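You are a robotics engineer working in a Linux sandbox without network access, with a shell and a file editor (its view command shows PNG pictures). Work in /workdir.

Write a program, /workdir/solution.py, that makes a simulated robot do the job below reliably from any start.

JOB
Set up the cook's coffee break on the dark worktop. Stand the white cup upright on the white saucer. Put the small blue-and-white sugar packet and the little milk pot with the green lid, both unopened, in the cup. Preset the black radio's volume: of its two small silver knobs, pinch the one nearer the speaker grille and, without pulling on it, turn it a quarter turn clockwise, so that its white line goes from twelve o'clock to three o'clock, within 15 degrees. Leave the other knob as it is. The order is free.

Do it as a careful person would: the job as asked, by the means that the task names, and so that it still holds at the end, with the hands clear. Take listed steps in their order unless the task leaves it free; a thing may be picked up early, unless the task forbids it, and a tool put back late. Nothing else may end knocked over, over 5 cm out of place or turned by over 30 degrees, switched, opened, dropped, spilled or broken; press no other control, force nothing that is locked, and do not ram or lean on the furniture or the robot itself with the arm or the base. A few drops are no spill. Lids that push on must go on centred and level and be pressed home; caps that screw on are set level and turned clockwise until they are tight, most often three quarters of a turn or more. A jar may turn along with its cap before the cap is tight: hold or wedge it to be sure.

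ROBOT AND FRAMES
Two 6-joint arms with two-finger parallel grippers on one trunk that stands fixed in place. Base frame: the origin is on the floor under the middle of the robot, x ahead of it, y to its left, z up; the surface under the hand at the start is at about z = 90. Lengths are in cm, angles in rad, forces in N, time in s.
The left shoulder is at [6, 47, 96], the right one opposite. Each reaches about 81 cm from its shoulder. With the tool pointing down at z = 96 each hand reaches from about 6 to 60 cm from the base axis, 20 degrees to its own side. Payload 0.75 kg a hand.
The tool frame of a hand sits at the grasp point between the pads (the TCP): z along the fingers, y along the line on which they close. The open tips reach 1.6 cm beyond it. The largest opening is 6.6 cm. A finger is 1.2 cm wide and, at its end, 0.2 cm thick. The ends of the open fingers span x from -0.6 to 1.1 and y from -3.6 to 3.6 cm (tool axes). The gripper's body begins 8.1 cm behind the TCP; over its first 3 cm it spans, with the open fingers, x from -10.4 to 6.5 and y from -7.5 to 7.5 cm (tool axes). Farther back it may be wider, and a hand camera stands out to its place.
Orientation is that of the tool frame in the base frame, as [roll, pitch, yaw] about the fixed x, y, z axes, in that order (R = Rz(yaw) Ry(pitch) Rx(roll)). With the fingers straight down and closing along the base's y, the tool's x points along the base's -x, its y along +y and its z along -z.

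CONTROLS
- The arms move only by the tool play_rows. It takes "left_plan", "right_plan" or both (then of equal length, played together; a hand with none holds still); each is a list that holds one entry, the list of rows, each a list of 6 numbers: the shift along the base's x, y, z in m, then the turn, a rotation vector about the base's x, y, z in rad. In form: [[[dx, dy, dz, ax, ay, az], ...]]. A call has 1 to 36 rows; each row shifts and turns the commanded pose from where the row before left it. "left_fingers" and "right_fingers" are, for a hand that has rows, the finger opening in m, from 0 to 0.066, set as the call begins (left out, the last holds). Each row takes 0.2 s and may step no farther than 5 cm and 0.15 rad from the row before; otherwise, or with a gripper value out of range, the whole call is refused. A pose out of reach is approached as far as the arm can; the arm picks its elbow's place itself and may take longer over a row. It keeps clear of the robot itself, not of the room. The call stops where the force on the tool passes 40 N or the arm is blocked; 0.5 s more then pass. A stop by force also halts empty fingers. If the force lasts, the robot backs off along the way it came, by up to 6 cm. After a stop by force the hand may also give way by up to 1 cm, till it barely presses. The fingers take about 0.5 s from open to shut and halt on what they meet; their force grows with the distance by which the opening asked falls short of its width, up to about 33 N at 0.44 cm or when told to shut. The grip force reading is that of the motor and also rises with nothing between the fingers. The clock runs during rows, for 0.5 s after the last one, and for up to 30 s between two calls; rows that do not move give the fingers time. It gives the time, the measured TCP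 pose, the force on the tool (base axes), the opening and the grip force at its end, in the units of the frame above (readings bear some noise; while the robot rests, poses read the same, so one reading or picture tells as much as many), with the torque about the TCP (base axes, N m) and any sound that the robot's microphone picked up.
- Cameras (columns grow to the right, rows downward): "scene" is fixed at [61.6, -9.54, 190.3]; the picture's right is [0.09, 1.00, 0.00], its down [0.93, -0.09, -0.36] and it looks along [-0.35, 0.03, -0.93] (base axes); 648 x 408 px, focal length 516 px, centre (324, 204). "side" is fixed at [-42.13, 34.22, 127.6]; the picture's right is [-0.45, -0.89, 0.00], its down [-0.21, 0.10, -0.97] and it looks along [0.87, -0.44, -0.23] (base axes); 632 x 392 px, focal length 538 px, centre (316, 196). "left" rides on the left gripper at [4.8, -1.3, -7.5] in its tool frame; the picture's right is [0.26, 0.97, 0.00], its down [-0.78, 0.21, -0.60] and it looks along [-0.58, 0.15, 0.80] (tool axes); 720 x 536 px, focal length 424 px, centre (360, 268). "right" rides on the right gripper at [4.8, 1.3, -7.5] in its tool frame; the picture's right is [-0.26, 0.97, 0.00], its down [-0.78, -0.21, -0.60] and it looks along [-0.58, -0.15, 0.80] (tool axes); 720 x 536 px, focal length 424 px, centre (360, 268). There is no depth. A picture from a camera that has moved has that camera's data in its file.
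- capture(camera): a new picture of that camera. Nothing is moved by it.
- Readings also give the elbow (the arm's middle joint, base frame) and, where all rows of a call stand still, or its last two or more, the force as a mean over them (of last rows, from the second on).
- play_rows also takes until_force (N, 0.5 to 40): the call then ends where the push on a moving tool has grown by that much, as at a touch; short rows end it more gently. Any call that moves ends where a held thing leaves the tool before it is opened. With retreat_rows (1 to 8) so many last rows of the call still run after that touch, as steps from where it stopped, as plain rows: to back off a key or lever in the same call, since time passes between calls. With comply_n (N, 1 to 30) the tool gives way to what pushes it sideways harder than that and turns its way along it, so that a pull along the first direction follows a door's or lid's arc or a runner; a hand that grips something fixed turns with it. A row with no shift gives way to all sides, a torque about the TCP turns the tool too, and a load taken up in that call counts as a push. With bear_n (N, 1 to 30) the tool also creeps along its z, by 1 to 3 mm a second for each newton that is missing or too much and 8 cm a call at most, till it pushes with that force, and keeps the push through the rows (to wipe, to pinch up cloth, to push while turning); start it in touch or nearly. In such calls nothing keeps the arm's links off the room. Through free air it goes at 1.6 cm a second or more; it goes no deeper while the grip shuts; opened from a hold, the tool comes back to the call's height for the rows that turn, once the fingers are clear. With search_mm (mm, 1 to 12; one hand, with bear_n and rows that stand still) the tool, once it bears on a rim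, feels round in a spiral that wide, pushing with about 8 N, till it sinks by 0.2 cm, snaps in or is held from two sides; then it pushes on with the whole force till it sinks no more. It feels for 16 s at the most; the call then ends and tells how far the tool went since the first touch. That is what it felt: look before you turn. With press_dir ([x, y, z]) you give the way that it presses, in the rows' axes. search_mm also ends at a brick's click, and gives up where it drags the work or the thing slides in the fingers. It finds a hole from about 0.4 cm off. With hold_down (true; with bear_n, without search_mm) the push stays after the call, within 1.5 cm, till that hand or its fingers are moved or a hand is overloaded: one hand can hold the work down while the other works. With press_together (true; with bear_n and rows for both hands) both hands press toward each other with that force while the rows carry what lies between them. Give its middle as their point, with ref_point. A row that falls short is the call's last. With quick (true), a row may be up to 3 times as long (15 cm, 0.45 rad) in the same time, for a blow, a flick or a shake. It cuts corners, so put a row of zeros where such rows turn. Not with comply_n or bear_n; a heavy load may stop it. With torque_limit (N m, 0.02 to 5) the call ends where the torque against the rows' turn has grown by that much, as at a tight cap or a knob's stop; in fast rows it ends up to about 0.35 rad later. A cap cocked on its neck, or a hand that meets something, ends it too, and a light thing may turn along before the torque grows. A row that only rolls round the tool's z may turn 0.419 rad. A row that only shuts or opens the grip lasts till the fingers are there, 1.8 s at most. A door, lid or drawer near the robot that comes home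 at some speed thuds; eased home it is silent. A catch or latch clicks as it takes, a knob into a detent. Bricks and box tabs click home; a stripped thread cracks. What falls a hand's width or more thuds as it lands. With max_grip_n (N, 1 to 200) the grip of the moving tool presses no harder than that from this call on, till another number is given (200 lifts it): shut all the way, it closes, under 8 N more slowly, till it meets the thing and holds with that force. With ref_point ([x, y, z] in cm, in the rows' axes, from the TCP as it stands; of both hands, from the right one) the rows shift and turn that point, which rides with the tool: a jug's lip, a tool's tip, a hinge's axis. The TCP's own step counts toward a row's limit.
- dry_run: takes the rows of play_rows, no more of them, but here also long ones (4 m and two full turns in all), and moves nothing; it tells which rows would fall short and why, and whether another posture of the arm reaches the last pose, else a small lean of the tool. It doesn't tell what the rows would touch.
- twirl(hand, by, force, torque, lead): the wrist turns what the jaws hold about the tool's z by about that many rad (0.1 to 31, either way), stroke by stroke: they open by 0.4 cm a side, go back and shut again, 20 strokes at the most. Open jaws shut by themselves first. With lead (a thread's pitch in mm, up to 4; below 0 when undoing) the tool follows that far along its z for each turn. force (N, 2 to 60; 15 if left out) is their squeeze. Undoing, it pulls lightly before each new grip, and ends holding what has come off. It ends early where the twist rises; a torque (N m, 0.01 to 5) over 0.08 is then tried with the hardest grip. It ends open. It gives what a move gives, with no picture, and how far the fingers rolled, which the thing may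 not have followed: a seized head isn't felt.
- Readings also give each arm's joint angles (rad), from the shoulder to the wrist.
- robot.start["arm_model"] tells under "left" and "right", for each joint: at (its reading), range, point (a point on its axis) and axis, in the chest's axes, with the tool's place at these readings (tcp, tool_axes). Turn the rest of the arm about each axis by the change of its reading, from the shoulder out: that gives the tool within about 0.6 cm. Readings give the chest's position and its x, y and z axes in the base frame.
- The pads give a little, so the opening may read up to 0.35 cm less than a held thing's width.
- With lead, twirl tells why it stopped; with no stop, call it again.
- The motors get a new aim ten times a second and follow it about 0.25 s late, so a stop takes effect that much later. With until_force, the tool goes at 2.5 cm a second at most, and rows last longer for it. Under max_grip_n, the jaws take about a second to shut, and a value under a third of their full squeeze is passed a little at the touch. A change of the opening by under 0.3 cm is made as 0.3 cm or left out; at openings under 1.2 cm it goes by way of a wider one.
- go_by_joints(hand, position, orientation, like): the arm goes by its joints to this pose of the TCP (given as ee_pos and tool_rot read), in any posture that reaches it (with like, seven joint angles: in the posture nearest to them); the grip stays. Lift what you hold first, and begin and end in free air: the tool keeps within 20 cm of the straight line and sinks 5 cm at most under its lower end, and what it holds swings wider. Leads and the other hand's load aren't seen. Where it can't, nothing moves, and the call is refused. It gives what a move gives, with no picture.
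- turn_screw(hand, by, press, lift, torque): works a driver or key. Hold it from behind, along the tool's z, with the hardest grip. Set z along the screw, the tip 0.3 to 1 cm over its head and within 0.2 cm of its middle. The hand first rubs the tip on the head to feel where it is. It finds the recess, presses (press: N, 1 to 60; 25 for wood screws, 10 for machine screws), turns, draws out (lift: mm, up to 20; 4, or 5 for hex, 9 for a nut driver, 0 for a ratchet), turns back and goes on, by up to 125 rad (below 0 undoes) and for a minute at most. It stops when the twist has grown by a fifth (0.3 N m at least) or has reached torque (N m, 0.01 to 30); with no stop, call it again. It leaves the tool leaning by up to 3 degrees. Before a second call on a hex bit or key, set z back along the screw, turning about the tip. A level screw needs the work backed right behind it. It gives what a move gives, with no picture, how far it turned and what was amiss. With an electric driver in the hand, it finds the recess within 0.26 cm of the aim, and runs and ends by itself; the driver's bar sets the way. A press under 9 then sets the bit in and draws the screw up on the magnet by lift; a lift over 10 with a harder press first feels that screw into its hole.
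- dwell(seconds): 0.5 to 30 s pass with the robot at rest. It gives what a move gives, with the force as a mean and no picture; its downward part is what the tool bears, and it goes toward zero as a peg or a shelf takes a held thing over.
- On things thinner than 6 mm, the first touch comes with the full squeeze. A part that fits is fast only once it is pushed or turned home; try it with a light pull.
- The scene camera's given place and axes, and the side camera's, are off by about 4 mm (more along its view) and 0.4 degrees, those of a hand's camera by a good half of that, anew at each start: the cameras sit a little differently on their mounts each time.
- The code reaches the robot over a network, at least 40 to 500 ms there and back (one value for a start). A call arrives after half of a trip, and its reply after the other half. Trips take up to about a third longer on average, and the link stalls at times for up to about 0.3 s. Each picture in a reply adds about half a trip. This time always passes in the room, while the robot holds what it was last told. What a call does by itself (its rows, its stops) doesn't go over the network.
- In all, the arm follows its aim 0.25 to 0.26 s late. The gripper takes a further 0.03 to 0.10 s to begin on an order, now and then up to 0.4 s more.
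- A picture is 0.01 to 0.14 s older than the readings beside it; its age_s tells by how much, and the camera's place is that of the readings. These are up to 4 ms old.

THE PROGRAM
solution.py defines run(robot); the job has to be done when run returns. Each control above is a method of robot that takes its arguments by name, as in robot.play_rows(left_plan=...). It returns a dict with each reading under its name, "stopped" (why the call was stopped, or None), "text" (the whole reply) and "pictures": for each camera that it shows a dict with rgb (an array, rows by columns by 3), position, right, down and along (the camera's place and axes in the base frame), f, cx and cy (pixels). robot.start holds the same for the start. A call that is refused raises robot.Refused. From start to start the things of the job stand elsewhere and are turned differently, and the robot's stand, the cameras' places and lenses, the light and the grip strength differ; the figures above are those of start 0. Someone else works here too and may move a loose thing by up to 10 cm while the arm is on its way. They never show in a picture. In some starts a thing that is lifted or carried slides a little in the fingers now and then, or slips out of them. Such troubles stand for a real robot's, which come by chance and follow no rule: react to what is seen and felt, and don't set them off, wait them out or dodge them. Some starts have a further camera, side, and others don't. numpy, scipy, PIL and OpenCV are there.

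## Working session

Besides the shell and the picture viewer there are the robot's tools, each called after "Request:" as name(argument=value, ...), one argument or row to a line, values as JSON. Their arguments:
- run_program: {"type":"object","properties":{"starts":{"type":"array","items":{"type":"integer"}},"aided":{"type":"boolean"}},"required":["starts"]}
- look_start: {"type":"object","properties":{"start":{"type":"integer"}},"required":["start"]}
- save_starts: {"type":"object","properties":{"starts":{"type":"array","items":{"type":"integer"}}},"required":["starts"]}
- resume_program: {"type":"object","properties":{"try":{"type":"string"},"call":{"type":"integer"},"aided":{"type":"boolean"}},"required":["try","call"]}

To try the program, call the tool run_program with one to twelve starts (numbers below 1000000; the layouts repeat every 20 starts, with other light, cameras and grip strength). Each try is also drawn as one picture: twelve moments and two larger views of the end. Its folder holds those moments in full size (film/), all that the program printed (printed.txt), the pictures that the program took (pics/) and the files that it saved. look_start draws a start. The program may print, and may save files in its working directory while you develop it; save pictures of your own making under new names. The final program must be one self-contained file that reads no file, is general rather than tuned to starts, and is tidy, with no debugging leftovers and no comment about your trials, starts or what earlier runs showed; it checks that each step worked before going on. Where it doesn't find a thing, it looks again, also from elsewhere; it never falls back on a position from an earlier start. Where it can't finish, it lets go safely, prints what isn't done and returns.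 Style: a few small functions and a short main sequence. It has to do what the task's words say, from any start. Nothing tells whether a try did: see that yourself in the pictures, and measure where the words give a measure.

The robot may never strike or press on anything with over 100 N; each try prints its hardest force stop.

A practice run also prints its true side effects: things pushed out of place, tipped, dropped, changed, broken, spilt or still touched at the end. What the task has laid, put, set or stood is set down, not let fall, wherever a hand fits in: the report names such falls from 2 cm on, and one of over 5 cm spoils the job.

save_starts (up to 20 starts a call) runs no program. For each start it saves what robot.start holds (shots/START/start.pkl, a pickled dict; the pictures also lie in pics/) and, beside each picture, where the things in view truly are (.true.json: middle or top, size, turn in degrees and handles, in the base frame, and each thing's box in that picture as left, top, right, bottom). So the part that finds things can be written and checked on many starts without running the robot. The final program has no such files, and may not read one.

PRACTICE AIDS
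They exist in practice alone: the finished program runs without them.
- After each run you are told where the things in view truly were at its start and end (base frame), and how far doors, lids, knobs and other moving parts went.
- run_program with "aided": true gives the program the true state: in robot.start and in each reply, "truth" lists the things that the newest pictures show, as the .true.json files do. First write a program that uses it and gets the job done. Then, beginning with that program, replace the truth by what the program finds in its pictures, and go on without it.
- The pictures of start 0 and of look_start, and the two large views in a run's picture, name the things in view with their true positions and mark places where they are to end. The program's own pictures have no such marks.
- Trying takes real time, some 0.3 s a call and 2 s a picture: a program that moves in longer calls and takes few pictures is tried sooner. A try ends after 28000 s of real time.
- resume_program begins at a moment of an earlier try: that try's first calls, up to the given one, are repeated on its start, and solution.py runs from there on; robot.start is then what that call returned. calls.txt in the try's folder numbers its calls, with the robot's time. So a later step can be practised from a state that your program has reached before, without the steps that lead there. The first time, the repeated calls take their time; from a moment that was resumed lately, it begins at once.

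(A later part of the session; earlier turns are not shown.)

```bash
cd /workdir; cat src/a_base.py src/b_vision.py
```

```text
"""Set up the coffee break: sugar and milk into the cup, cup onto the saucer, volume knob to three o'clock.

Lengths are in cm and angles in degrees. A pose is a 4x4 matrix in the base frame; most helpers
also take stacks of poses. Every picture refines both where the things stand and how far the
arms' joints are from their readings, and all moves are planned in that corrected frame.
"""
import copy

import cv2
import numpy as np
from numpy.linalg import inv, norm
from scipy.spatial.transform import Rotation


class Trouble(Exception):
    """A step did not work as planned."""


# ---------------------------------------------------------------- geometry

def shift(x=0.0, y=0.0, z=0.0):
    offset = np.stack(np.broadcast_arrays(x, y, z), -1)
    pose = np.tile(np.eye(4), offset.shape[:-1] + (1, 1))
    pose[..., :3, 3] = offset
    return pose


def turn(axis, angle):
    i, j = {"x": (1, 2), "y": (2, 0), "z": (0, 1)}[axis]
    pose = np.tile(np.eye(4), np.shape(angle) + (1, 1))
    pose[..., i, i] = pose[..., j, j] = np.cos(np.radians(angle))
    pose[..., j, i] = np.sin(np.radians(angle))
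    pose[..., i, j] = -pose[..., j, i]
    return pose


def to_pose(values):
    """The pose for x, y, z, roll, pitch, yaw."""
    x, y, z, roll, pitch, yaw = np.moveaxis(values, -1, 0)
    return shift(x, y, z) @ turn("z", yaw) @ turn("y", pitch) @ turn("x", roll)


def to_values(pose):
    return np.r_[pose[:3, 3], Rotation.from_matrix(pose[:3, :3]).as_euler("xyz", degrees=True)]


def stated_pose(picture):
    return np.r_[np.c_[picture["right"], picture["down"], picture["along"], picture["position"]], [[0, 0, 0, 1]]]


def apply(pose, points):
    return points @ np.swapaxes(pose[..., :3, :3], -1, -2) + pose[..., None, :3, 3]


def between(start, end):
    """The shift (cm) and the rotation vector (rad) that lead from one pose to another."""
    rotation = end[..., :3, :3] @ np.swapaxes(start[..., :3, :3], -1, -2)
    return end[..., :3, 3] - start[..., :3, 3], Rotation.from_matrix(rotation).as_rotvec()


def moved(pose, way, rotation):
    """The pose after such a shift and turn."""
    result = shift(*(pose[:3, 3] + way).T)
    result[..., :3, :3] = Rotation.from_rotvec(rotation).as_matrix() @ pose[:3, :3]
    return result


def angle_of(y, x):
    return np.degrees(np.arctan2(y, x))


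def wrap(angle):
    return (angle + 180) % 360 - 180


def grid(*axes):
    """All combinations of the given values, one flat array for each axis."""
    return [values.ravel() for values in np.meshgrid(*axes, indexing="ij")]


def lattice(xs, ys, zs):
    return np.stack(grid(xs, ys, zs), -1).astype(float)


def circle(radius, z, count=48):
    angles = np.arange(count) * 2 * np.pi / count
    return np.c_[radius * np.cos(angles), radius * np.sin(angles), np.full(count, z)]


def eased(steps):
    """Fractions of a way, up to 1, that start and end slowly; no step is over 1 / steps."""
    count = int(np.ceil(1.5 * steps)) + 1
    t = np.arange(1, count + 1) / count
    return t * t * (3 - 2 * t)


# ---------------------------------------------------------------- arms

WIDE_OPEN = 6.6
NOTHING = np.zeros((0, 3))
DOWN = turn("y", 180)                                   # fingers down, closing along y
JOINT_PLAY = np.array([0.15, 0.95, 0.3, 0.15, 0.2, 0.15])  # how far friction lets each joint trail
JOINT_SAG = np.array([0.031, 0.017])                    # shoulder and elbow, per cm of lever

# Sections of a finger, from its tip back: tool z, span in x, inner and outer face beyond the gap.
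FINGER = [(1.6, -0.19, 0.78, 0.0, 0.23), (-1.4, -1.26, 1.33, 0.29, 1.73),
          (-4.6, -2.6, 2.9, 0.5, 2.6), (-6.5, -2.9, 3.1, 0.5, 2.7)]


def finger_corners(side, opening, sections=FINGER):
    return np.array([[x, side * (opening / 2 + y), z] for z, x0, x1, inner, outer in sections
                     for x in (x0, x1) for y in (inner, outer)])


class Arm:
    """One arm: its kinematics, and moves that allow for the offsets, sag and play of its joints."""

    def __init__(self, robot, name):
        self.robot, self.name = robot, name
        model = robot.start["arm_model"][name]
        chain = np.array([model["point"][i] for i in (1, 3, 5)] + [model["tcp"]])
        self.shoulder = chain[0] + robot.start["chest position"]
        self.upper, self.fore, self.hand = norm(np.diff(chain, axis=0), axis=1)
        self.offset = np.zeros(6)       # true joint angles less their readings
        self.load = NOTHING             # points round what the hand holds, in the tool frame
        self.take_readings(robot.start)
        self.stated_mount = inv(self.forward(self.read)) @ stated_pose(robot.start["pictures"][name])
        self.mount = self.stated_mount  # the hand camera's true pose in the tool frame
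        self.aim = self.forward(self.read - self.sag(self.read))    # the pose that the motors are told
        self.heading = np.zeros(6)      # the way that each joint last moved

    def take_readings(self, reply):
        values = np.r_[reply[self.name + "_ee_pos"], np.degrees(reply[self.name + "_tool_rot"])]
        self.read = self.inverse(to_pose(values), clip=True)
        self.opening = reply[self.name + "_grip_width"]

    @property
    def joints(self):
        return self.read + self.offset

    @property
    def pose(self):
        return self.forward(self.joints)

    def links(self, joints):
        """The poses of the elbow, the wrist and the tool."""
        q = np.moveaxis(joints, -1, 0)
        elbow = shift(*self.shoulder) @ turn("z", q[0]) @ turn("y", q[1]) @ shift(z=self.upper)
        wrist = elbow @ turn("y", q[2]) @ shift(x=self.fore)
        flange = wrist @ turn("x", q[3]) @ turn("y", q[4]) @ turn("x", q[5])
        return elbow, wrist, flange @ shift(x=self.hand) @ turn("y", 90)

    def forward(self, joints):
        return self.links(joints)[2]

    def inverse(self, pose, clip=False):
        """Joint angles for a tool pose; out of reach they are nan, or those of the stretched arm."""
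        x, y, z = np.moveaxis(pose[..., :3, 3] - self.hand * pose[..., :3, 2] - self.shoulder, -1, 0)
        span, a, b = np.sqrt(x * x + y * y + z * z), self.upper, self.fore
        span = np.where(span < a + b, span, a + b if clip else np.nan)
        arccos = lambda value: np.degrees(np.arccos(np.clip(value, -1, 1)))
        waist = angle_of(y, x)
        shoulder = angle_of(np.hypot(x, y), z) - arccos((a * a + span ** 2 - b * b) / (2 * a * span))
        elbow = 90 - arccos((a * a + b * b - span ** 2) / (2 * a * b))
        m = turn("y", -shoulder - elbow) @ turn("z", -waist) @ pose @ turn("y", -90)
        return np.stack([waist, shoulder, elbow, angle_of(m[..., 1, 0], -m[..., 2, 0]),
                         arccos(m[..., 0, 0]), angle_of(m[..., 0, 1], m[..., 0, 2])], -1)

    def sag(self, joints):
        elbow, _, tool = self.links(joints)
        sag = np.zeros(np.shape(joints))
        sag[..., 1] = JOINT_SAG[0] * norm(tool[..., :2, 3] - self.shoulder[:2], axis=-1)
        sag[..., 2] = JOINT_SAG[1] * norm(tool[..., :2, 3] - elbow[..., :2, 3], axis=-1)
        return sag

    def play(self, rows, **options):
        """Play rows; raises Trouble where the robot ends the call early."""
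        reply = self.robot.play_rows(**{self.name + "_plan": [np.asarray(rows).tolist()]}, **options)
        self.take_readings(reply)
        if reply["stopped"] or "out of reach" in reply["text"]:
            self.aim = self.forward(self.read)
            raise Trouble(f"the {self.name} arm stopped: {reply['stopped'] or 'out of reach'}")

    def follow(self, path, touching=False):
        """Go through true joint angles, leading each joint by what it will trail; in free air, learn from the miss."""
        if np.isnan(path).any():
            raise Trouble(f"the way is out of the {self.name} arm's reach")
        wanted = path - self.offset
        leads = []
        for step in np.diff(wanted, axis=0, prepend=[self.read]):
            self.heading = np.clip(self.heading + step / 0.04, -1, 1)
            leads.append(JOINT_PLAY * self.heading)
        aims = self.forward(wanted + leads - self.sag(wanted))
        shifts, turns = between(np.concatenate([[self.aim], aims[:-1]]), aims)
        parts = 1 + np.maximum(norm(shifts, axis=1) / 4.5, norm(turns, axis=1) / 0.14).astype(int)
        rows = np.r_[np.repeat(np.c_[shifts / 100, turns] / parts[:, None], parts, axis=0), np.zeros((3, 6))]
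        self.aim = aims[-1]
        for part in np.array_split(rows, -(-len(rows) // 36)):
            self.play(part)
        if not touching:
            way, rotation = between(self.forward(wanted[-1]), self.forward(self.read))
            self.aim = moved(self.aim, 0.7 * np.clip(way, -1, 1), 0.7 * np.clip(rotation, -0.03, 0.03))

    def glide(self, goal, step=1.0, touching=False):
        """Move the tool in a straight line."""
        start = self.pose
        way, rotation = between(start, goal)
        t = eased(max(norm(way) / step, norm(rotation) / 0.08))[:, None]
        self.follow(self.inverse(moved(start, t * way, t * rotation)), touching)

    def miss(self, goal):
        return norm(self.pose[:3, 3] - goal[:3, 3])

    def settle(self, goal, within=0.15):
        """Glide to a pose in free air and take out what is left of the error."""
        for _ in range(3):
            self.glide(goal)
            if self.miss(goal) < within:
                return

    def grip(self, opening, force=200):
        self.play(np.zeros((3, 6)), max_grip_n=force, **{self.name + "_fingers": min(opening, WIDE_OPEN) / 100})


# ---------------------------------------------------------------- the things

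TOP = 90.0                              # height of the worktop
CUP_RADIUS, CUP_INSIDE, CUP_FOOT, CUP_HEIGHT = 4.0, 3.65, 2.82, 6.7
SEAT = shift(z=0.75)                    # where the cup stands in the saucer's frame
WALL_SLOPE = (CUP_RADIUS - CUP_FOOT) / CUP_HEIGHT
HANDLE = np.array([[4.7, 0, 5.6], [5.4, 0, 5.6], [6.1, 0, 5.4], [6.6, 0, 4.8], [6.7, 0, 4.0], [6.6, 0, 3.2],
                   [6.1, 0, 2.4], [5.3, 0, 1.9]])
KNOB = shift(-1.6, -5.2, 5.6)           # the volume knob's face; x points into the radio
KNOB_WIDTH = 2.7
OTHER_KNOB = shift(-1.6, -9.9, 5.6)


def rectangle(half_x, half_y, z):
    """Sixteen points round a level rectangle, corners included."""
    edge = np.array([-1, -0.5, 0, 0.5])
    unit = np.r_[np.c_[edge, -np.ones(4)], np.c_[np.ones(4), edge]]
    return np.c_[np.r_[unit, -unit] * [half_x, half_y], np.full(16, z)]


class Shape:
    """How a convex thing looks: rims that bound its outline, and the channel in which it stands out.

    `margin` is how far to either side of a rim the search samples that channel."""

    def __init__(self, rims, margin, channel="light", yaws=(0,), least_visible=0.3):
        self.rims, self.margin, self.channel, self.yaws = np.array(rims), margin, channel, yaws
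        self.least_visible = least_visible
        self.points = self.rims.reshape(-1, 3)
        self.middle = self.rims[0].mean(0, keepdims=True)
        rim = self.rims[0]
        along = np.roll(rim, -1, 0) - np.roll(rim, 1, 0)
        outward = np.cross(along, np.cross(rim - self.middle, along))
        self.outward = outward / norm(outward, axis=1, keepdims=True)


# A thing's frame lies on the worktop under its middle; the cup's handle points along x.
# The radio's lies under the middle of its front, and what shows of it is the grille.
SHAPES = {
    "saucer": Shape([circle(7.07, 1.35)], 0.8, least_visible=0.12),
    "cup": Shape([circle(CUP_RADIUS, CUP_HEIGHT), circle(CUP_FOOT, 0.1)], 0.45),
    "milk": Shape([circle(1.68, 1.65, 32)], 0.3, "green"),
    "sugar": Shape([rectangle(1.68, 1.09, 1.2), rectangle(1.68, 1.09, 0)], 0.25, yaws=range(0, 180, 15)),
    "radio": Shape([apply(shift(-0.08, 4.6, 8.25) @ turn("y", 90), rectangle(5.48, 6.59, 0))], 0.5,
                   yaws=range(-30, 31, 10)),
}
LOOSE = ("saucer", "cup", "milk", "sugar")


# ---------------------------------------------------------------- pictures

class View:
    """One picture, split into the channels that the things are found in."""

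    def __init__(self, picture, arm=None):
        red, green, blue = cv2.split(cv2.GaussianBlur(picture["rgb"].astype(np.float32), (0, 0), 0.8))
        light = (red + green + blue) / 3
        self.channels = {"light": light, "blue": (blue - red) / (blue + red + 20),
                         "green": 400 * np.maximum(green - np.maximum(red, blue) - 0.04 * light, 0) / (light + 40)}
        self.focal, self.centre = picture["f"], np.array([picture["cx"], picture["cy"]])
        self.stated, self.arm = stated_pose(picture), arm
        self.hidden = np.zeros(light.shape, np.uint8)

    def project(self, camera, points):
        local = apply(inv(camera), points)
        depth = np.where(local[..., 2:] > 0.5, local[..., 2:], np.nan)
        return self.centre + self.focal * local[..., :2] / depth

    def sample(self, channel, pixels, mask=None):
        """The channel at these pixels; nan outside the picture and under the mask."""
        image = self.channels[channel] if mask is None else np.where(mask, np.nan, self.channels[channel])
        flat = np.nan_to_num(pixels, nan=-9).reshape(-1, 2) - 0.5
        rows = np.resize(flat, (len(flat) // 1024 + 1, 1024, 2)).astype(np.float32)
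        values = cv2.remap(image, rows, None, cv2.INTER_LINEAR, borderValue=np.nan)
        return values.ravel()[:len(flat)].reshape(pixels.shape[:-1])

    def cover(self, pixels, grow):
        """A mask of the convex hull of these pixels, grown by so many."""
        mask = np.zeros_like(self.hidden)
        pixels = pixels[np.isfinite(pixels).all(1)]
        if len(pixels):
            hull = cv2.convexHull(np.clip(pixels, -9000, 9000).astype(np.int32))
            cv2.fillConvexPoly(mask, hull, 1)
            cv2.polylines(mask, [hull], True, 1, 2 * grow + 1)
        return mask


def outline(points, pixels, count):
    """Points spread along the outline of a convex body, and the outward normals in the picture."""
    shown = np.isfinite(pixels).all(1)
    points, pixels = points[shown], pixels[shown]
    first = cv2.convexHull(pixels.astype(np.float32), returnPoints=False)[:, 0]
    second = np.roll(first, -1)
    sides = pixels[second] - pixels[first]
    lengths = norm(sides, axis=1)
    where = np.interp((np.arange(count) + 0.5) / count * lengths.sum(), np.r_[0, lengths.cumsum()],
                      np.arange(len(lengths) + 1))
    k, part = where.astype(int), (where % 1)[:, None]
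    normals = np.c_[sides[k, 1], -sides[k, 0]] / lengths[k, None]
    return points[first[k]] * (1 - part) + points[second[k]] * part, normals


def find_mount(view, arm):
    """The hand camera's true pose in the tool frame, from where the dark fingertips show."""
    mount = arm.stated_mount
    for span, step, gap in ((0.8, 0.1, 5), (0.16, 0.02, 1.5)):
        steps = np.arange(-span, span + step / 2, step)
        mounts, score = shift(*grid(steps, steps, steps)) @ mount, 0
        for side in (-1, 1):
            corners = finger_corners(side, arm.opening, FINGER[:2])
            points, normals = outline(corners, view.project(mount, corners), 90)
            near_tip = points[:, 2] > -1
            pixels, across = view.project(mounts, points[near_tip]), gap * normals[near_tip]
            ratio = (view.sample("light", pixels + across) + 12) / (view.sample("light", pixels - across) + 12)
            score = score + np.nansum(np.tanh(np.log(ratio) / 0.4), axis=1)
        mount = mounts[score.argmax()]
    return mount


# ---------------------------------------------------------------- what is known of the scene

STANDING = np.array([3, 3, 0.03, 0.2, 0.2, 20])         # spread of a thing newly found on the worktop
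SPREADS = {"left": [1.3, 1.3, 1.3, 2.5, 2.5, 3], "right": [1.3, 1.3, 1.3, 2.5, 2.5, 3],
           "scene": [0.4, 0.4, 0.6, 0.4, 0.4, 0.4], **{name: STANDING for name in SHAPES}}
SLOT = {name: slice(6 * i, 6 * i + 6) for i, name in enumerate(SPREADS)}
NUDGED = np.array([0.5, 0.5, 0.03, 0.2, 0.2, 2])        # spread of a thing that the hand has touched
JOINT_DRIFT = np.full(6, 0.07)                          # change of a joint's offset between pictures


class Scene:
    """A Kalman filter over the joint offsets, the scene camera's error and the things' poses."""

    def __init__(self, robot):
        self.robot = robot
        self.arms = [Arm(robot, "left"), Arm(robot, "right")]
        self.state = np.zeros(6 * len(SLOT))
        self.cov = np.diag(np.concatenate(list(SPREADS.values())) ** 2)
        self.standing = set()           # the things known to stand free on the worktop
        self.in_cup = set()
        self.view = None                # the last picture that was looked at
        for arm in self.arms:
            arm.mount = find_mount(self.capture(arm), arm)

    def pose(self, name):
        return to_pose(self.state[SLOT[name]])

    def put(self, name, pose, spread=STANDING):
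        """Start a thing's estimate afresh."""
        slot = SLOT[name]
        self.state[slot] = to_values(pose)
        self.cov[slot, :] = self.cov[:, slot] = 0
        self.cov[slot, slot] = np.diag(np.square(spread))
        self.standing.add(name)

    def loosen(self, name, spread):
        """Allow for a change of about this much."""
        self.cov[SLOT[name], SLOT[name]] += np.diag(np.square(spread))

    def capture(self, arm=None):
        name = arm.name if arm else "scene"
        view = View(self.robot.capture(camera=name)["pictures"][name], arm)
        if arm:
            arm.read = arm.inverse(view.stated @ inv(arm.stated_mount), clip=True)
            self.loosen(name, JOINT_DRIFT)
            for points in (finger_corners(-1, arm.opening), finger_corners(1, arm.opening), arm.load):
                view.hidden |= view.cover(view.project(arm.mount, points), 5)
        return view

    def camera(self, view, state=None):
        state = self.state if state is None else state
        if view.arm:
            return view.arm.forward(view.arm.read + state[..., SLOT[view.arm.name]]) @ view.arm.mount
        return view.stated @ to_pose(state[..., SLOT["scene"]])

    def pixels(self, view, pose, points):
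        return view.project(self.camera(view), apply(pose, points))

    def slopes(self, view, name, points):
        """Where points of a thing show, and how that changes with the state."""
        states = self.state + np.r_[np.zeros((1, len(self.state))), 1e-4 * np.eye(len(self.state))]
        pixels = view.project(self.camera(view, states), apply(to_pose(states[:, SLOT[name]]), points))
        return pixels[0], np.moveaxis(pixels[1:] - pixels[0], 0, -1) / 1e-4

    def scale(self, view, pose):
        """Pixels to the cm at a pose."""
        return view.focal / norm(pose[:3, 3] - self.camera(view)[:3, 3])

    def match(self, view, shape, poses, mask):
        """For each pose: the share of the visible outline that is there, and the share that is visible."""
        every = slice(None, None, len(shape.outward) // 16 if len(poses) > 1000 else 1)
        rims, across = shape.rims[:, every], shape.margin * shape.outward[every]
        inner, outer = (self.pixels(view, poses, points.reshape(-1, 3)).reshape(len(poses), len(rims), -1, 2)
                        for points in (rims - across, rims + across))
        outermost = np.nan_to_num(outer * (outer - inner)[:, :1]).sum(-1).argmax(1)[:, None, :, None]
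        inner, outer = (view.sample(shape.channel, np.take_along_axis(pixels, outermost, 1)[:, 0], mask)
                        for pixels in (inner, outer))
        contrast = (inner - outer) / (inner + outer + 20)
        visible = np.isfinite(contrast).sum(1)
        return np.nansum(np.tanh(np.maximum(contrast, 0) / 0.18), axis=1) / (visible + 0.5), visible / rims.shape[1]

    def search(self, view, name, mask, places, yaws, least_score, least_visible):
        """The pose, among these places and turns, at which the thing's outline fits best; None if none fits."""
        best, found = least_score, None
        for yaw in yaws if len(places) else ():
            poses = places @ turn("z", yaw)
            score, visible = self.match(view, SHAPES[name], poses, mask)
            score[visible < least_visible] = 0
            if score.max() > best:
                best, found = score.max(), poses[score.argmax()]
        return found

    def locate(self, view, name, mask):
        """Where a thing shows, or None. Far from where it was, it must show nearly whole."""
        shape, known, near = SHAPES[name], self.pose(name), None
        step = 0.8 * shape.margin
        around = lambda radius: shift(*grid(*[np.arange(-radius, radius + step, step)] * 2)) @ known
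        if name in self.standing:
            near = self.search(view, name, mask, around(1.5), [0], 0.78, shape.least_visible)
            if near is not None and not self.has_moved(view, name, near):
                return near
        if name in self.standing and view.arm:
            places = shift(*around(13)[:, :2, 3].T, TOP)
        else:
            places = shift(*grid(np.arange(22, 68, step), np.arange(-58, 58, step)), TOP)
        places = places[np.isfinite(view.sample("light", self.pixels(view, places, shape.middle), mask))[:, 0]]
        far = self.search(view, name, mask, places, shape.yaws, 0.7, 0.7)
        pose = near if far is None else far
        if pose is not None and (name not in self.standing or self.has_moved(view, name, pose)):
            self.put(name, pose)
        return pose

    def edges(self, view, name, mask, reach):
        """Outline points of a thing, their normals, and the pixels at which the edge really lies."""
        shape, pose = SHAPES[name], self.pose(name)
        points, normals = outline(shape.points, self.pixels(view, pose, shape.points), 60)
        pixels = self.pixels(view, pose, points)
        reach = max(3, reach * self.scale(view, pose))
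        steps = np.arange(-reach - 1, reach + 1.1, 0.5)
        line = view.sample(shape.channel, pixels[:, None] + steps[:, None] * normals[:, None], mask)
        fall = line[:, :-4] - line[:, 4:]
        clear = np.isfinite(fall).all(1)
        fall = np.nan_to_num(fall)
        peaks = (fall[:, 1:-1] >= np.maximum(fall[:, :-2], fall[:, 2:])) & (fall[:, 1:-1] > 10)
        peaks &= fall[:, 1:-1] > 0.4 * fall.max(1, keepdims=True)
        outermost = peaks.shape[1] - peaks[:, ::-1].argmax(1)
        before, at, after = (fall[np.arange(len(fall)), outermost + k] for k in (-1, 0, 1))
        offset = steps[2 + outermost] + 0.25 * (before - after) / (before - 2 * at + after - 1e-6)
        good = clear & peaks.any(1)
        return points[good], normals[good], (pixels + offset[:, None] * normals)[good]

    def correct(self, view, name, marks, prior, noise):
        """One round of the filter's update, from what `edges` gives. Gives the covariance and the errors left."""
        points, normals, seen = marks
        pixels, slopes = self.slopes(view, name, points)
        slopes = np.einsum("ni,nij->nj", normals, slopes)
        errors = ((seen - pixels) * normals).sum(1) + slopes @ (self.state - prior)
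        shared = slopes @ self.cov @ slopes.T + 0.2
        left_over = np.zeros(len(errors))
        for _ in range(4):
            gain = np.linalg.solve(shared + np.diag(noise ** 2 + 2 * left_over ** 2), slopes @ self.cov).T
            left_over = errors - slopes @ gain @ errors
        self.state = prior + gain @ errors
        return self.cov - gain @ slopes @ self.cov, left_over

    def has_moved(self, view, name, pose):
        middle = SHAPES[name].middle
        pixels, slope = self.slopes(view, name, middle)
        error = (self.pixels(view, pose, middle) - pixels)[0]
        spread = slope[0] @ self.cov @ slope[0].T + np.eye(2) * (0.25 * self.scale(view, pose)) ** 2
        turned = name == "sugar" and abs(wrap(2 * (to_values(pose)[5] - self.state[SLOT[name]][5]))) > 45
        return turned or not error @ inv(spread) @ error < 14

    def mask(self, view, but=None):
        """What is hidden by the hand and by the standing things."""
        return view.hidden | sum(view.cover(self.pixels(view, self.pose(name), SHAPES[name].points), 3)
                                 for name in self.standing - {but})

    def look(self, arm=None, also=()):
        """Take a picture, find the standing things and `also` in it, and refine the state.

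        Gives True for each thing that shows and False for each that should show but doesn't."""
        view, shown = self.capture(arm), {}
        for name, shape in SHAPES.items():
            if name not in self.standing and name not in also:
                continue
            before, mask = (self.state.copy(), self.cov.copy(), set(self.standing)), self.mask(view, but=name)
            pose = self.locate(view, name, mask)
            if pose is not None and self.refine(view, name, pose, mask):
                shown[name] = True
                continue
            self.state, self.cov, self.standing = before
            score, visible = self.match(view, shape, self.pose(name)[None], mask)
            if name in self.standing and visible[0] >= shape.least_visible and score[0] < 0.5:
                shown[name] = False
        if shown.get("cup"):
            self.find_handle(view, self.mask(view))
        for each in self.arms:
            each.offset = self.state[SLOT[each.name]].copy()
        self.view = view
        return shown

    def find_handle(self, view, mask):
        """Turn the cup's estimate to where a thin, light loop shows beside it."""
        turns = np.arange(0, 360, 4)
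        pixels = self.pixels(view, self.pose("cup") @ turn("z", turns), HANDLE)
        beside = 0.9 * self.scale(view, self.pose("cup")) * circle(1, 0, 8)[:, :2]
        around = view.sample("light", pixels[:, :, None] + beside).reshape(len(turns), len(HANDLE), 2, 4)
        light, ground = view.sample("light", pixels, mask), around.max(2).min(2)
        score = np.nansum(np.tanh((light - ground) / (light + ground + 20) / 0.2) - 0.4, axis=1)
        if score.max() > 0.7:
            self.state[SLOT["cup"]][5] += turns[score.argmax()]

    def refine(self, view, name, pose, mask):
        """Pull a thing's middle to where it was found, then fit its outline. Tells whether that fits."""
        prior, middle = self.state.copy(), SHAPES[name].middle.repeat(2, axis=0)
        self.correct(view, name, (middle, np.eye(2), self.pixels(view, pose, middle)), prior, 2.0)
        for reach in (0.8, 0.6, 0.4, 0.25, 0.2):
            cov, errors = self.correct(view, name, self.edges(view, name, mask, reach), prior, 0.9)
        self.cov = (cov + cov.T) / 2
        return (abs(errors) < 1.5).sum() >= max(12, 0.7 * len(errors))


def shows_in_cup(scene, name):
    """Whether the last picture has a patch of the thing's colour inside the cup's rim."""
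    view, cup = scene.view, scene.pose("cup")
    mouth = view.cover(scene.pixels(view, cup, circle(CUP_INSIDE - 0.4, CUP_HEIGHT)), 0) > view.hidden
    channel, least = {"milk": ("green", 25), "sugar": ("blue", 0.1)}[name]
    colour = view.channels[channel][mouth]
    return mouth.any() and (colour > np.median(colour) + least).sum() > 0.5 * scene.scale(view, cup) ** 2


def line_angle(scene):
    """The knob's white line in the last picture, clockwise from twelve o'clock; None if it isn't plain."""
    angles, offsets = grid(np.arange(-135, 225), np.arange(-0.21, 0.22, 0.03))
    frames = scene.pose("radio") @ KNOB @ turn("x", angles) @ shift(y=offsets)
    strips = lattice([0], [-0.26, -0.05, 0.05, 0.26], np.arange(0.55, 1.1, 0.05))
    light = scene.view.sample("light", scene.pixels(scene.view, frames, strips), scene.view.hidden)
    light = light.reshape(len(frames), 4, -1)
    line, beside = light[:, 1:3].mean(1), light[:, ::3].max(1)
    scores = np.nan_to_num((line - beside) / (line + beside + 20)).mean(1) * (1 - 2 * offsets ** 2)
    return angles[scores.argmax()] if scores.max() > 0.12 else None
```

```bash
cd /workdir; cat src/c_plan.py src/d_job.py
```

```text
# ---------------------------------------------------------------- keeping clear

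# Upright blocks on the worktop: the thing in whose frame they stand, middle x, y, half sides, rounding, height.
BLOCKS = {
    "saucer": ("saucer", 0, 0, 0, 0, 7.1, 1.8),
    "cup": ("cup", 0, 0, 0, 0, CUP_RADIUS, CUP_HEIGHT),
    "handle": ("cup", 5.4, 0, 1.1, 0, 0.6, 6.1),
    "milk": ("milk", 0, 0, 0, 0, 1.8, 1.7),
    "sugar": ("sugar", 0, 0, 1.7, 1.1, 0, 1.2),
    "radio": ("radio", 4.3, 0, 4.3, 13, 0, 16.4),
    "radio's handle": ("radio", 4.3, 0, 1.5, 12, 0, 19.4),
    "knob": ("radio", -0.8, KNOB[1, 3], 0.8, 1.35, 0, 7),
    "other knob": ("radio", -0.8, OTHER_KNOB[1, 3], 0.8, 1.35, 0, 7),
    "back of the worktop": ("radio", 42.5, 0, 40, 200, 0, 30),
}
HAND = np.concatenate([lattice([-3.5, 0, 3.5], np.linspace(-7.5, 7.5, 7), [-7.5, -10.3]),   # the fingers' rail
                       lattice([6.5], [-2.6, 0, 2.6], [-7, -9.5]),                          # the camera
                       lattice([-7, -10.5], [-2.5, 0, 2.5], [-8]),                          # the block opposite
                       lattice([-7, -12], [-2.5, 0, 2.5], [-11, -13]),
                       lattice([-4, 0, 4], [-4, 0, 4], [-14, -18, -22])])                   # the wrist
FOREARM = lattice([-15, -10, -5], [-3.5, 3.5], [-3.5, 3.5])
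LOWEST, HIGHEST = np.array([[-120, -95, -66, -150, 20, -165], [120, 62, 70, 150, 121, 165]])


def free_space(scene, points, ignore=()):
    """How far each point is from the nearest block."""
    least = np.full(points.shape[:-1], 99.0)
    for part, (name, x, y, half_x, half_y, rounding, height) in BLOCKS.items():
        if name in scene.standing and part not in ignore:
            local = apply(inv(scene.pose(name) @ shift(x, y)), points)
            beside = norm(np.maximum(abs(local[..., :2]) - [half_x, half_y], 0), axis=-1) - rounding
            least = np.minimum(least, np.hypot(np.maximum(beside, 0), np.maximum(local[..., 2] - height, 0)))
    return least


def finger_points(opening, count=3):
    sections = np.concatenate([np.linspace(a, b, count, endpoint=False) for a, b in zip(FINGER, FINGER[1:])])
    return np.r_[finger_corners(-1, opening, sections), finger_corners(1, opening, sections)]


def clearance(scene, arm, joints, opening, ignore=(), load=NOTHING):
    """The least gap between the arm and the room; with something to ignore, fingers and load may be low."""
    _, wrist, tool = arm.links(joints)
    front = np.r_[finger_points(opening) if opening else NOTHING, load]
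    points = np.concatenate([apply(tool, np.r_[front, HAND]), apply(wrist, FOREARM)], axis=-2)
    heights = points[..., len(front) if ignore else 0:, 2] - TOP
    return np.minimum(free_space(scene, points, ignore).min(-1), heights.min(-1))


def rate(scene, arm, poses, opening, ignore=(), load=NOTHING, least_gap=0.5, ample_gap=2.5):
    """How good each series of tool poses is: by its tightest gap and the joints' comfort; -inf if it won't do."""
    joints = arm.inverse(poses) - arm.offset
    fit = ((joints > LOWEST) & (joints < HIGHEST)).all((-2, -1))
    fit &= (abs(np.diff(joints, axis=-2)) < 90).all((-2, -1))
    joints = joints[fit]
    gap = clearance(scene, arm, joints + arm.offset, opening, ignore, load).min(-1)
    strain = 0.03 * np.maximum(-50 - joints[..., 2], 0) + 0.004 * abs(joints[..., 3]) + 0.002 * abs(joints[..., 5])
    score = np.full(fit.shape, -np.inf)
    score[fit] = np.where(gap > least_gap, np.minimum(gap, ample_gap) - strain.max(-1), -np.inf)
    return score


def best_of(candidates, scores):
    """The best score and its candidate."""
    return scores.max(), candidates.reshape(-1, *candidates.shape[scores.ndim:])[scores.argmax()]


def first_is_best(plans):
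    return max(plans, key=lambda plan: plan[0])


def travel(scene, arm, goal, margin=2.5):
    """Go to a tool pose by the joints, on the least bent way that keeps clear."""
    start, end = arm.joints, arm.inverse(goal)
    if np.isnan(end).any():
        raise Trouble(f"a pose is out of the {arm.name} arm's reach")
    bends = np.random.default_rng(0).normal(size=(400, 2, 1, 6)) * [12, 20, 20, 15, 20, 20]
    bends *= np.linspace(0, 1, len(bends))[:, None, None, None] ** 0.7
    low, high = (pick.reduce([start, end, limit]) for pick, limit in ((np.minimum, LOWEST), (np.maximum, HIGHEST)))

    def way(bend, t):
        sway = 4 * t * (1 - t) * (bend[..., 0, :, :] + (1 - 2 * t) * bend[..., 1, :, :])
        return np.clip(start + t * (end - start) + sway, low, high)

    t = np.linspace(0, 1, 25)[:, None]
    ends = clearance(scene, arm, np.array([start, end]), arm.opening, load=arm.load) - 0.2
    needed = np.minimum(margin, np.minimum(ends[0] + 6 * t, ends[1] + 6 * (1 - t)))[:, 0]
    for batch in np.split(bends, 16):
        clear = (clearance(scene, arm, way(batch, t), arm.opening, load=arm.load) > needed).all(-1)
        if clear.any():
            bend = batch[clear.argmax()]
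            steps = 24 * (abs(np.diff(way(bend, t), axis=0)) / [4.5, 5, 6, 9, 8, 9]).max()
            return arm.follow(way(bend, eased(steps)[:, None]))
    raise Trouble(f"the {arm.name} arm has no clear way")


# ---------------------------------------------------------------- grasps

class Item:
    """A small thing for the cup: its width, the grasps on it (in its frame) and what their leaning costs."""

    def __init__(self, width, grip_height, overlap, yaws):
        self.width = width
        yaw, lean = grid(yaws, np.arange(-45, 46, 7.5))
        self.grasps = shift(z=grip_height) @ turn("z", yaw) @ turn("y", lean) @ DOWN @ shift(-0.3, 0, overlap - 1.6)
        self.costs = 0.03 * abs(lean)


ITEMS = {"sugar": Item(2.2, 0.85, 0.45, (0, 180)), "milk": Item(3.4, 1.4, 0.7, range(0, 360, 15))}
HOVER = 7.0                             # how far back along the fingers a grasp begins
PLAY = 2.6                              # how much wider than a thing the fingers come down on it
RELEASE = 0.4                           # how much wider than a thing they open in the cup
CARRY_HEIGHT = 3.0
KNOB_HOVER = 4.0
RUN_UP = 7                              # roll made with open fingers, which takes up the joints' play
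CUP_BODY = np.r_[SHAPES["cup"].points[::4], HANDLE[::2]]


def approach(grasps):
    return grasps[..., None, :, :] @ shift(z=[0, -3, -HOVER])


def plan_pick(scene, arm, name):
    """The score of the best grasp on a small thing, and that grasp in the thing's frame."""
    item = ITEMS[name]
    scores = rate(scene, arm, approach(scene.pose(name) @ item.grasps), item.width + PLAY, (name,))
    return best_of(item.grasps, scores - item.costs)


def plan_drop(scene, arm, name, grasp):
    """The score of the best tool pose (in the cup's frame) to let a thing go from, deep and clear of the wall."""
    width, leans = ITEMS[name].width + RELEASE, np.arange(-24, 25, 8)
    side, height = grid(np.arange(-2, 2.1, 0.2), np.arange(4, 7.1, 0.2))
    poses = shift(side, 0, height) @ turn("y", leans)[:, None] @ DOWN
    x, y, z = np.moveaxis(apply(poses, np.r_[finger_points(width, 9), apply(inv(grasp), SHAPES[name].points)]), -1, 0)
    gaps = np.maximum(CUP_INSIDE - WALL_SLOPE * (CUP_HEIGHT - z) - np.hypot(x, y), z - CUP_HEIGHT - 0.2).min(-1)
    depths = np.where(gaps > 0.1, 0.3 * gaps - height, -np.inf)
    poses = turn("z", np.arange(0, 360, 10))[:, None] @ poses[np.arange(len(leans)), depths.argmax(1)]
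    scores = rate(scene, arm, approach(scene.pose("cup") @ poses), width, ("cup", "handle"), least_gap=1)
    return best_of(poses, scores + depths.max(1) - depths.max() - 0.02 * abs(leans))


def plan_transfer(scene, name):
    """The score, arm, grasp and drop of the best way to put a small thing in the cup."""
    plans = []
    for arm in scene.arms:
        picking, grasp = plan_pick(scene, arm, name)
        dropping, drop = plan_drop(scene, arm, name, grasp)
        plans.append((picking + dropping, arm, grasp, drop))
    return first_is_best(plans)


def carry_way(start, end, t):
    """The cup's poses between two places at the carrying height; it stays upright."""
    first, last = (angle_of(pose[..., 1, 0], pose[..., 0, 0])[..., None] for pose in (start, end))
    x, y = (start[..., k, 3, None] * (1 - t) + end[..., k, 3, None] * t for k in (0, 1))
    return shift(x, y, TOP + CARRY_HEIGHT) @ turn("z", first + t * wrap(last - first))


def plan_carry(scene, place):
    """The score, arm, pinch on the rim and end pose (both in the things' frames) to carry the cup to a place."""
    cup, plans = scene.pose("cup"), [(-np.inf, None, None, None)]
    side, flip, lean = grid(np.arange(60, 301, 15), (0, 180), (-35, -25, -12, 0, 12, 25, 35))
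    pinches = (turn("z", side - 90) @ shift(0, 3.7, CUP_HEIGHT - 1.2) @ turn("x", -10) @ turn("z", flip)
               @ turn("y", lean) @ DOWN @ shift(-0.3, 0, -0.6))
    turns = np.arange(-120, 121, 20)
    ends = turn("z", to_values(cup)[5] - to_values(place)[5] + turns)
    ways = np.concatenate([carry_way(cup, place @ ends, np.linspace(0, 1, 6)), place @ ends[:, None]], axis=1)
    ignore = ("cup", "handle", *["saucer"] * (max(cup[2, 3], place[2, 3]) > TOP + 0.3))
    for arm in scene.arms:
        scores = rate(scene, arm, approach(cup @ pinches), PLAY, ("cup",), ample_gap=2) - 0.03 * abs(lean)
        for pinch, score in zip(pinches[np.isfinite(scores)], scores[np.isfinite(scores)]):
            poses = np.concatenate([ways @ pinch, ways[:, -1:] @ pinch @ shift(z=-HOVER)], axis=1)
            on_the_way = rate(scene, arm, poses, PLAY, ignore, apply(inv(pinch), CUP_BODY))
            total, end = best_of(ends, score + on_the_way - 0.002 * abs(turns))
            plans.append((total, arm, pinch, end))
    return first_is_best(plans)


def plan_stopover(scene, next_score):
    """A free spot for the cup from which the next move scores best, and the plan to carry it there."""
    nearest = min(scene.pose(name)[0, 3] for name in scene.standing)
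    spots = shift(*grid(nearest + np.arange(0, 10, 3), np.arange(-21, 22, 3)), TOP)
    spots = spots[free_space(scene, spots[:, :3, 3], ("cup", "handle")) > CUP_RADIUS + 3]
    plans, trial = [(-np.inf, None, None)], copy.copy(scene)
    for spot in spots:
        carry = plan_carry(scene, spot)
        if np.isfinite(carry[0]):
            trial.state = scene.state.copy()
            trial.state[SLOT["cup"]] = to_values(spot @ carry[3])
            plans.append((next_score(trial) + 0.5 * carry[0], spot, carry))
    return first_is_best(plans)


def on_knob(roll, tilt):
    """The tool's pose in the radio's frame when it pinches the knob, tilted down and rolled about the knob's axis."""
    return KNOB @ turn("x", roll) @ shift(0.55) @ turn("y", tilt - 90) @ DOWN @ shift(-0.3, 0, -1.05)


def plan_stroke(scene, angle):
    """The score, arm, tilt and rolls (run-up, first, last) of the best stroke that turns the knob toward an angle."""
    tilt, first, most = grid((24, 28, 32), np.arange(-50, 51, 5), (48, 32))
    rolls = np.c_[first - np.sign(angle) * RUN_UP, first, first + np.clip(angle, -most, most)]
    poses = scene.pose("radio") @ on_knob(rolls, tilt[:, None])
    poses = np.concatenate([shift(-KNOB_HOVER) @ poses[:, :1], poses, shift(-KNOB_HOVER) @ poses[:, -1:]], axis=1)
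    plans = []
    for arm in scene.arms:
        scores = rate(scene, arm, poses, None, least_gap=1.0, ample_gap=2.2) + 0.03 * abs(rolls[:, 2] - first)
        plans.append((scores.max(), arm, tilt[scores.argmax()], rolls[scores.argmax()]))
    return first_is_best(plans)


def plan_view(scene, arm, target, distance, lean, bearing):
    """The score and tool pose of a view of a point, about from this distance, lean of the tool and bearing."""
    turned, leaned, farther = grid(np.arange(-80, 81, 5), np.arange(-10, 21, 10), np.arange(0.9, 1.6, 0.1))
    sighted = arm.mount[:3, 3] + np.outer(distance * farther, arm.mount[:3, 2])
    poses = shift(*target) @ turn("z", turned) @ turn("y", -lean - leaned) @ DOWN @ shift(*-sighted.T)
    scores = rate(scene, arm, poses[:, None], WIDE_OPEN, least_gap=5, ample_gap=5)
    return best_of(poses, scores - 0.03 * abs(turned - bearing) - 0.05 * abs(leaned) - 3 * abs(farther - 1))


# ---------------------------------------------------------------- looking round

def park(scene, but=None):
    for arm in scene.arms:
        goal = shift(26, arm.shoulder[1], TOP + 23) @ DOWN
        if arm is not but and arm.miss(goal) > 6:
            travel(scene, arm, goal)


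def look_at(scene, target, distance, lean, bearing, arms=None, also=()):
    """Look at a point with the hand that can do it best. Gives the things that showed."""
    plans = [(*plan_view(scene, arm, target, distance, lean, -np.sign(arm.shoulder[1]) * bearing), arm)
             for arm in arms or scene.arms]
    score, pose, arm = first_is_best(plans)
    if not np.isfinite(score):
        return set()
    park(scene, but=arm)
    travel(scene, arm, pose, margin=5)
    return {name for name, shown in scene.look(arm, also).items() if shown}


def survey(scene):
    """Find everything anew, from above and with both hands, which also measures the joints' offsets."""
    park(scene)
    for name in scene.standing | {"left", "right"}:
        scene.loosen(name, NUDGED if name in SHAPES else 0.3 * np.array(SPREADS[name]))
    wanted, seen = set(SHAPES) - scene.in_cup, set()
    scene.look(None, wanted - {"radio"})
    places = [scene.pose(name)[:3, 3] for name in scene.standing - {"radio"}] or [np.array([42, 0, TOP])]
    for arm in scene.arms:
        for view in ((36, 0, 10), (32, 0, 55), (38, 12, -25)):
            seen |= look_at(scene, np.mean(places, axis=0), *view, [arm], wanted)
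    if "cup" not in seen and "saucer" in seen and "cup" not in scene.standing:
        scene.put("cup", scene.pose("saucer") @ SEAT)
    unconfirmed = [scene.pose(name)[:3, 3] for name in scene.standing - seen]
    for target in unconfirmed + [(x, y, TOP) for x in (34, 48) for y in (-32, -11, 11, 32)]:
        if wanted - seen:
            seen |= look_at(scene, target, 30, 0, 30, also=wanted - seen)
    scene.standing &= seen


def need(scene, *names):
    missing = sorted(set(names) - scene.standing)
    if missing:
        raise Trouble(f"not found: {', '.join(missing)}")


def watch(scene, arm, name):
    """Check with the hand's camera that a thing is still where the plan has it."""
    before = scene.pose(name)
    missing = scene.look(arm).get(name) is False
    way, rotation = between(before, scene.pose(name))
    if missing or norm(way) > 1.5 or norm(rotation) > 0.35:
        raise Trouble(f"the {name} is not where it was")


# ---------------------------------------------------------------- handling

def take(scene, arm, name, grasp, width, force, body):
    """Come down on a thing along the fingers, looking on the way, and grip it."""
    park(scene, but=arm)
    travel(scene, arm, scene.pose(name) @ grasp @ shift(z=-HOVER))
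    watch(scene, arm, name)
    arm.grip(width + PLAY)
    arm.glide(scene.pose(name) @ grasp @ shift(z=-3.5))
    watch(scene, arm, name)
    arm.settle(scene.pose(name) @ grasp, within=0.22)
    arm.grip(0, force)
    if not 0.4 * width < arm.opening < width + 0.5:
        raise Trouble(f"the grip on the {name} missed")
    arm.load = apply(inv(arm.pose) @ scene.pose(name), body)
    scene.standing.remove(name)


def release(arm, by):
    """Open by so much, draw the fingers back along themselves and open wide."""
    arm.grip(arm.opening + by)
    arm.load = NOTHING
    arm.glide(arm.pose @ shift(z=-HOVER), step=1.5)
    arm.grip(WIDE_OPEN)


def check_grip(arm, opening):
    if arm.opening < 0.4 * opening:
        arm.load = NOTHING
        raise Trouble("what the hand held has slipped out")


def drop_in_cup(scene, arm, name, drop):
    """Lower the held thing into the cup."""
    held = arm.opening
    arm.glide(arm.pose @ shift(z=-HOVER), step=1.5)
    travel(scene, arm, scene.pose("cup") @ drop @ shift(z=-HOVER - 1))
    watch(scene, arm, "cup")
    arm.glide(scene.pose("cup") @ drop @ shift(z=-4.5))
    watch(scene, arm, "cup")
    check_grip(arm, held)
    arm.glide(scene.pose("cup") @ drop, touching=True)
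    release(arm, RELEASE + 0.2)
    scene.loosen("cup", NUDGED)


def transfer(scene, name):
    """Pick a small thing up and put it in the cup; if that goes wrong, back where it was."""
    score, arm, grasp, drop = plan_transfer(scene, name)
    if score < 1.5:
        better, spot, carry = plan_stopover(scene, lambda trial: plan_transfer(trial, name)[0])
        if better > score + 3:
            move_cup(scene, *carry[1:], lambda: spot)
            score, arm, grasp, drop = plan_transfer(scene, name)
    if not np.isfinite(score):
        raise Trouble(f"no arm can bring the {name} to the cup")
    take(scene, arm, name, grasp, ITEMS[name].width, 6, np.r_[circle(2.1, 1.8, 8), circle(2.1, 0, 8)])
    origin, held = arm.pose, arm.opening
    try:
        drop_in_cup(scene, arm, name, drop)
    except Trouble:
        check_grip(arm, held)
        if len(arm.load):
            travel(scene, arm, origin @ shift(z=-HOVER))
            arm.glide(origin, touching=True)
            release(arm, PLAY)
        raise
    scene.look(arm)


def carry(arm, pinch, end):
    """Lift the pinched cup, carry it level and bring it to just over its end pose."""
    start = arm.pose @ inv(pinch)
    arm.glide(carry_way(start, end, np.zeros(1))[0] @ pinch, step=0.6)
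    arm.follow(arm.inverse(carry_way(start, end, eased(norm(between(start, end)[0]) / 2 + 3)) @ pinch))


def set_down(scene, arm, pinch, end):
    arm.glide(shift(z=0.8) @ end @ pinch)
    arm.glide(shift(z=-0.6) @ end @ pinch, step=0.3, touching=True)
    scene.put("cup", end, NUDGED)
    release(arm, 1.4)


def move_cup(scene, arm, pinch, end, place):
    """Carry the cup by its rim to `place()`; if that goes wrong, back to where it stood."""
    take(scene, arm, "cup", pinch, 0.35, 200, CUP_BODY)
    origin, held = scene.pose("cup"), arm.opening
    pinch = inv(origin) @ arm.pose
    try:
        carry(arm, pinch, place() @ end)
        check_grip(arm, held)
        watch(scene, arm, "saucer")
    except Trouble:
        check_grip(arm, held)
        carry(arm, pinch, origin)
        set_down(scene, arm, pinch, origin)
        raise
    set_down(scene, arm, pinch, place() @ end)
    scene.look(arm)


def read_knob(scene):
    """Look down on the knob, so that it mirrors the dark worktop, and read its line."""
    for lean, bearing in ((18, 0), (8, 25), (25, -20)):
        target = (scene.pose("radio") @ KNOB @ shift(0, 3.5, 1))[:3, 3]
        if "radio" in look_at(scene, target, 27, lean, bearing) and line_angle(scene) is not None:
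            return line_angle(scene)
    raise Trouble("the knob's line does not show")


def stroke_knob(scene, angle, force):
    """Pinch the knob and roll the hand about its axis, by this angle or as much of it as there is room for."""
    score, arm, tilt, (run_up, first, last) = plan_stroke(scene, angle)
    if not np.isfinite(score):
        raise Trouble("there is no room to turn the knob")
    at = lambda roll, back=0: scene.pose("radio") @ shift(-back) @ on_knob(roll, tilt)
    park(scene, but=arm)
    travel(scene, arm, at(run_up, KNOB_HOVER))
    watch(scene, arm, "radio")
    arm.grip(KNOB_WIDTH + 1.1)
    for pose in (at(run_up, 2), at(run_up), at((run_up + first) / 2), at(first)):
        arm.glide(pose)
    arm.grip(0, force)
    scene.loosen("radio", NUDGED)
    if abs(arm.opening - KNOB_WIDTH) > 0.5:
        raise Trouble("the grip on the knob missed")
    arm.follow(arm.inverse(at(first + (last - first) * eased(abs(last - first) / 4), back=-0.05)), touching=True)
    arm.grip(KNOB_WIDTH + 1.1)
    arm.glide(shift(-KNOB_HOVER) @ arm.pose)
    arm.grip(WIDE_OPEN)


# ---------------------------------------------------------------- the job

def put_in_cup(scene, name):
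    need(scene, "cup", "radio")
    if name in scene.standing:
        transfer(scene, name)
    else:
        look_at(scene, scene.pose("cup")[:3, 3], 22, -25, 40)
    if not shows_in_cup(scene, name):
        raise Trouble(f"the {name} does not show in the cup")
    scene.in_cup.add(name)


def stand_on_saucer(scene):
    need(scene, "cup", "saucer", "radio")
    seat = lambda: scene.pose("saucer") @ SEAT
    off_centre = lambda: norm(between(seat(), scene.pose("cup"))[0])
    if off_centre() > 1:
        if not np.isfinite(plan_carry(scene, seat())[0]):
            score, spot, plan = plan_stopover(scene, lambda trial: plan_carry(trial, seat())[0])
            if np.isfinite(score):
                move_cup(scene, *plan[1:], lambda: spot)
        score, *plan = plan_carry(scene, seat())
        if not np.isfinite(score):
            raise Trouble("no arm can bring the cup to the saucer")
        move_cup(scene, *plan, seat)
    if not {"cup", "saucer"} <= look_at(scene, seat()[:3, 3], 32, 15, 20) or off_centre() > 1:
        raise Trouble("the cup does not show on the middle of the saucer")


def set_volume(scene):
    need(scene, "radio")
    for force in (10, 10, 14, 20, 30, None):
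        rest = 90 - read_knob(scene)
        if abs(rest) <= 6:
            return
        if force:
            stroke_knob(scene, rest, force)
    raise Trouble("the knob does not reach three o'clock")


def let_go(scene):
    """Set down whatever is still held, and get the fingers out of where they are."""
    for arm in scene.arms:
        try:
            if len(arm.load):
                height = apply(arm.pose, arm.load)[:, 2].min() - TOP
                arm.glide(shift(z=-height) @ arm.pose, step=0.5, touching=True)
        except Trouble as trouble:
            print("While setting down,", trouble)
        if arm.opening < WIDE_OPEN - 0.3:
            release(arm, 1.0)


def attempt(scene, step, *args):
    """Do a step, after a new survey each time that it goes wrong. Tells whether it worked."""
    for _ in range(5):
        try:
            if not scene.surveyed:
                let_go(scene)
                survey(scene)
                scene.surveyed = True
            step(scene, *args)
            return True
        except (Trouble, scene.robot.Refused) as trouble:
            print("Looking again, since", trouble)
            scene.surveyed = False
    return False


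def run(robot):
    scene = Scene(robot)
    scene.surveyed = False
    done = {"the sugar packet in the cup": attempt(scene, put_in_cup, "sugar"),
            "the milk pot in the cup": attempt(scene, put_in_cup, "milk"),
            "the cup on the saucer": attempt(scene, stand_on_saucer),
            "the volume knob at three o'clock": attempt(scene, set_volume)}
    try:
        let_go(scene)
        park(scene)
    except (Trouble, robot.Refused) as trouble:
        print("The arms are not parked, since", trouble)
    for goal, worked in done.items():
        print("Done:" if worked else "Not done:", goal)
```

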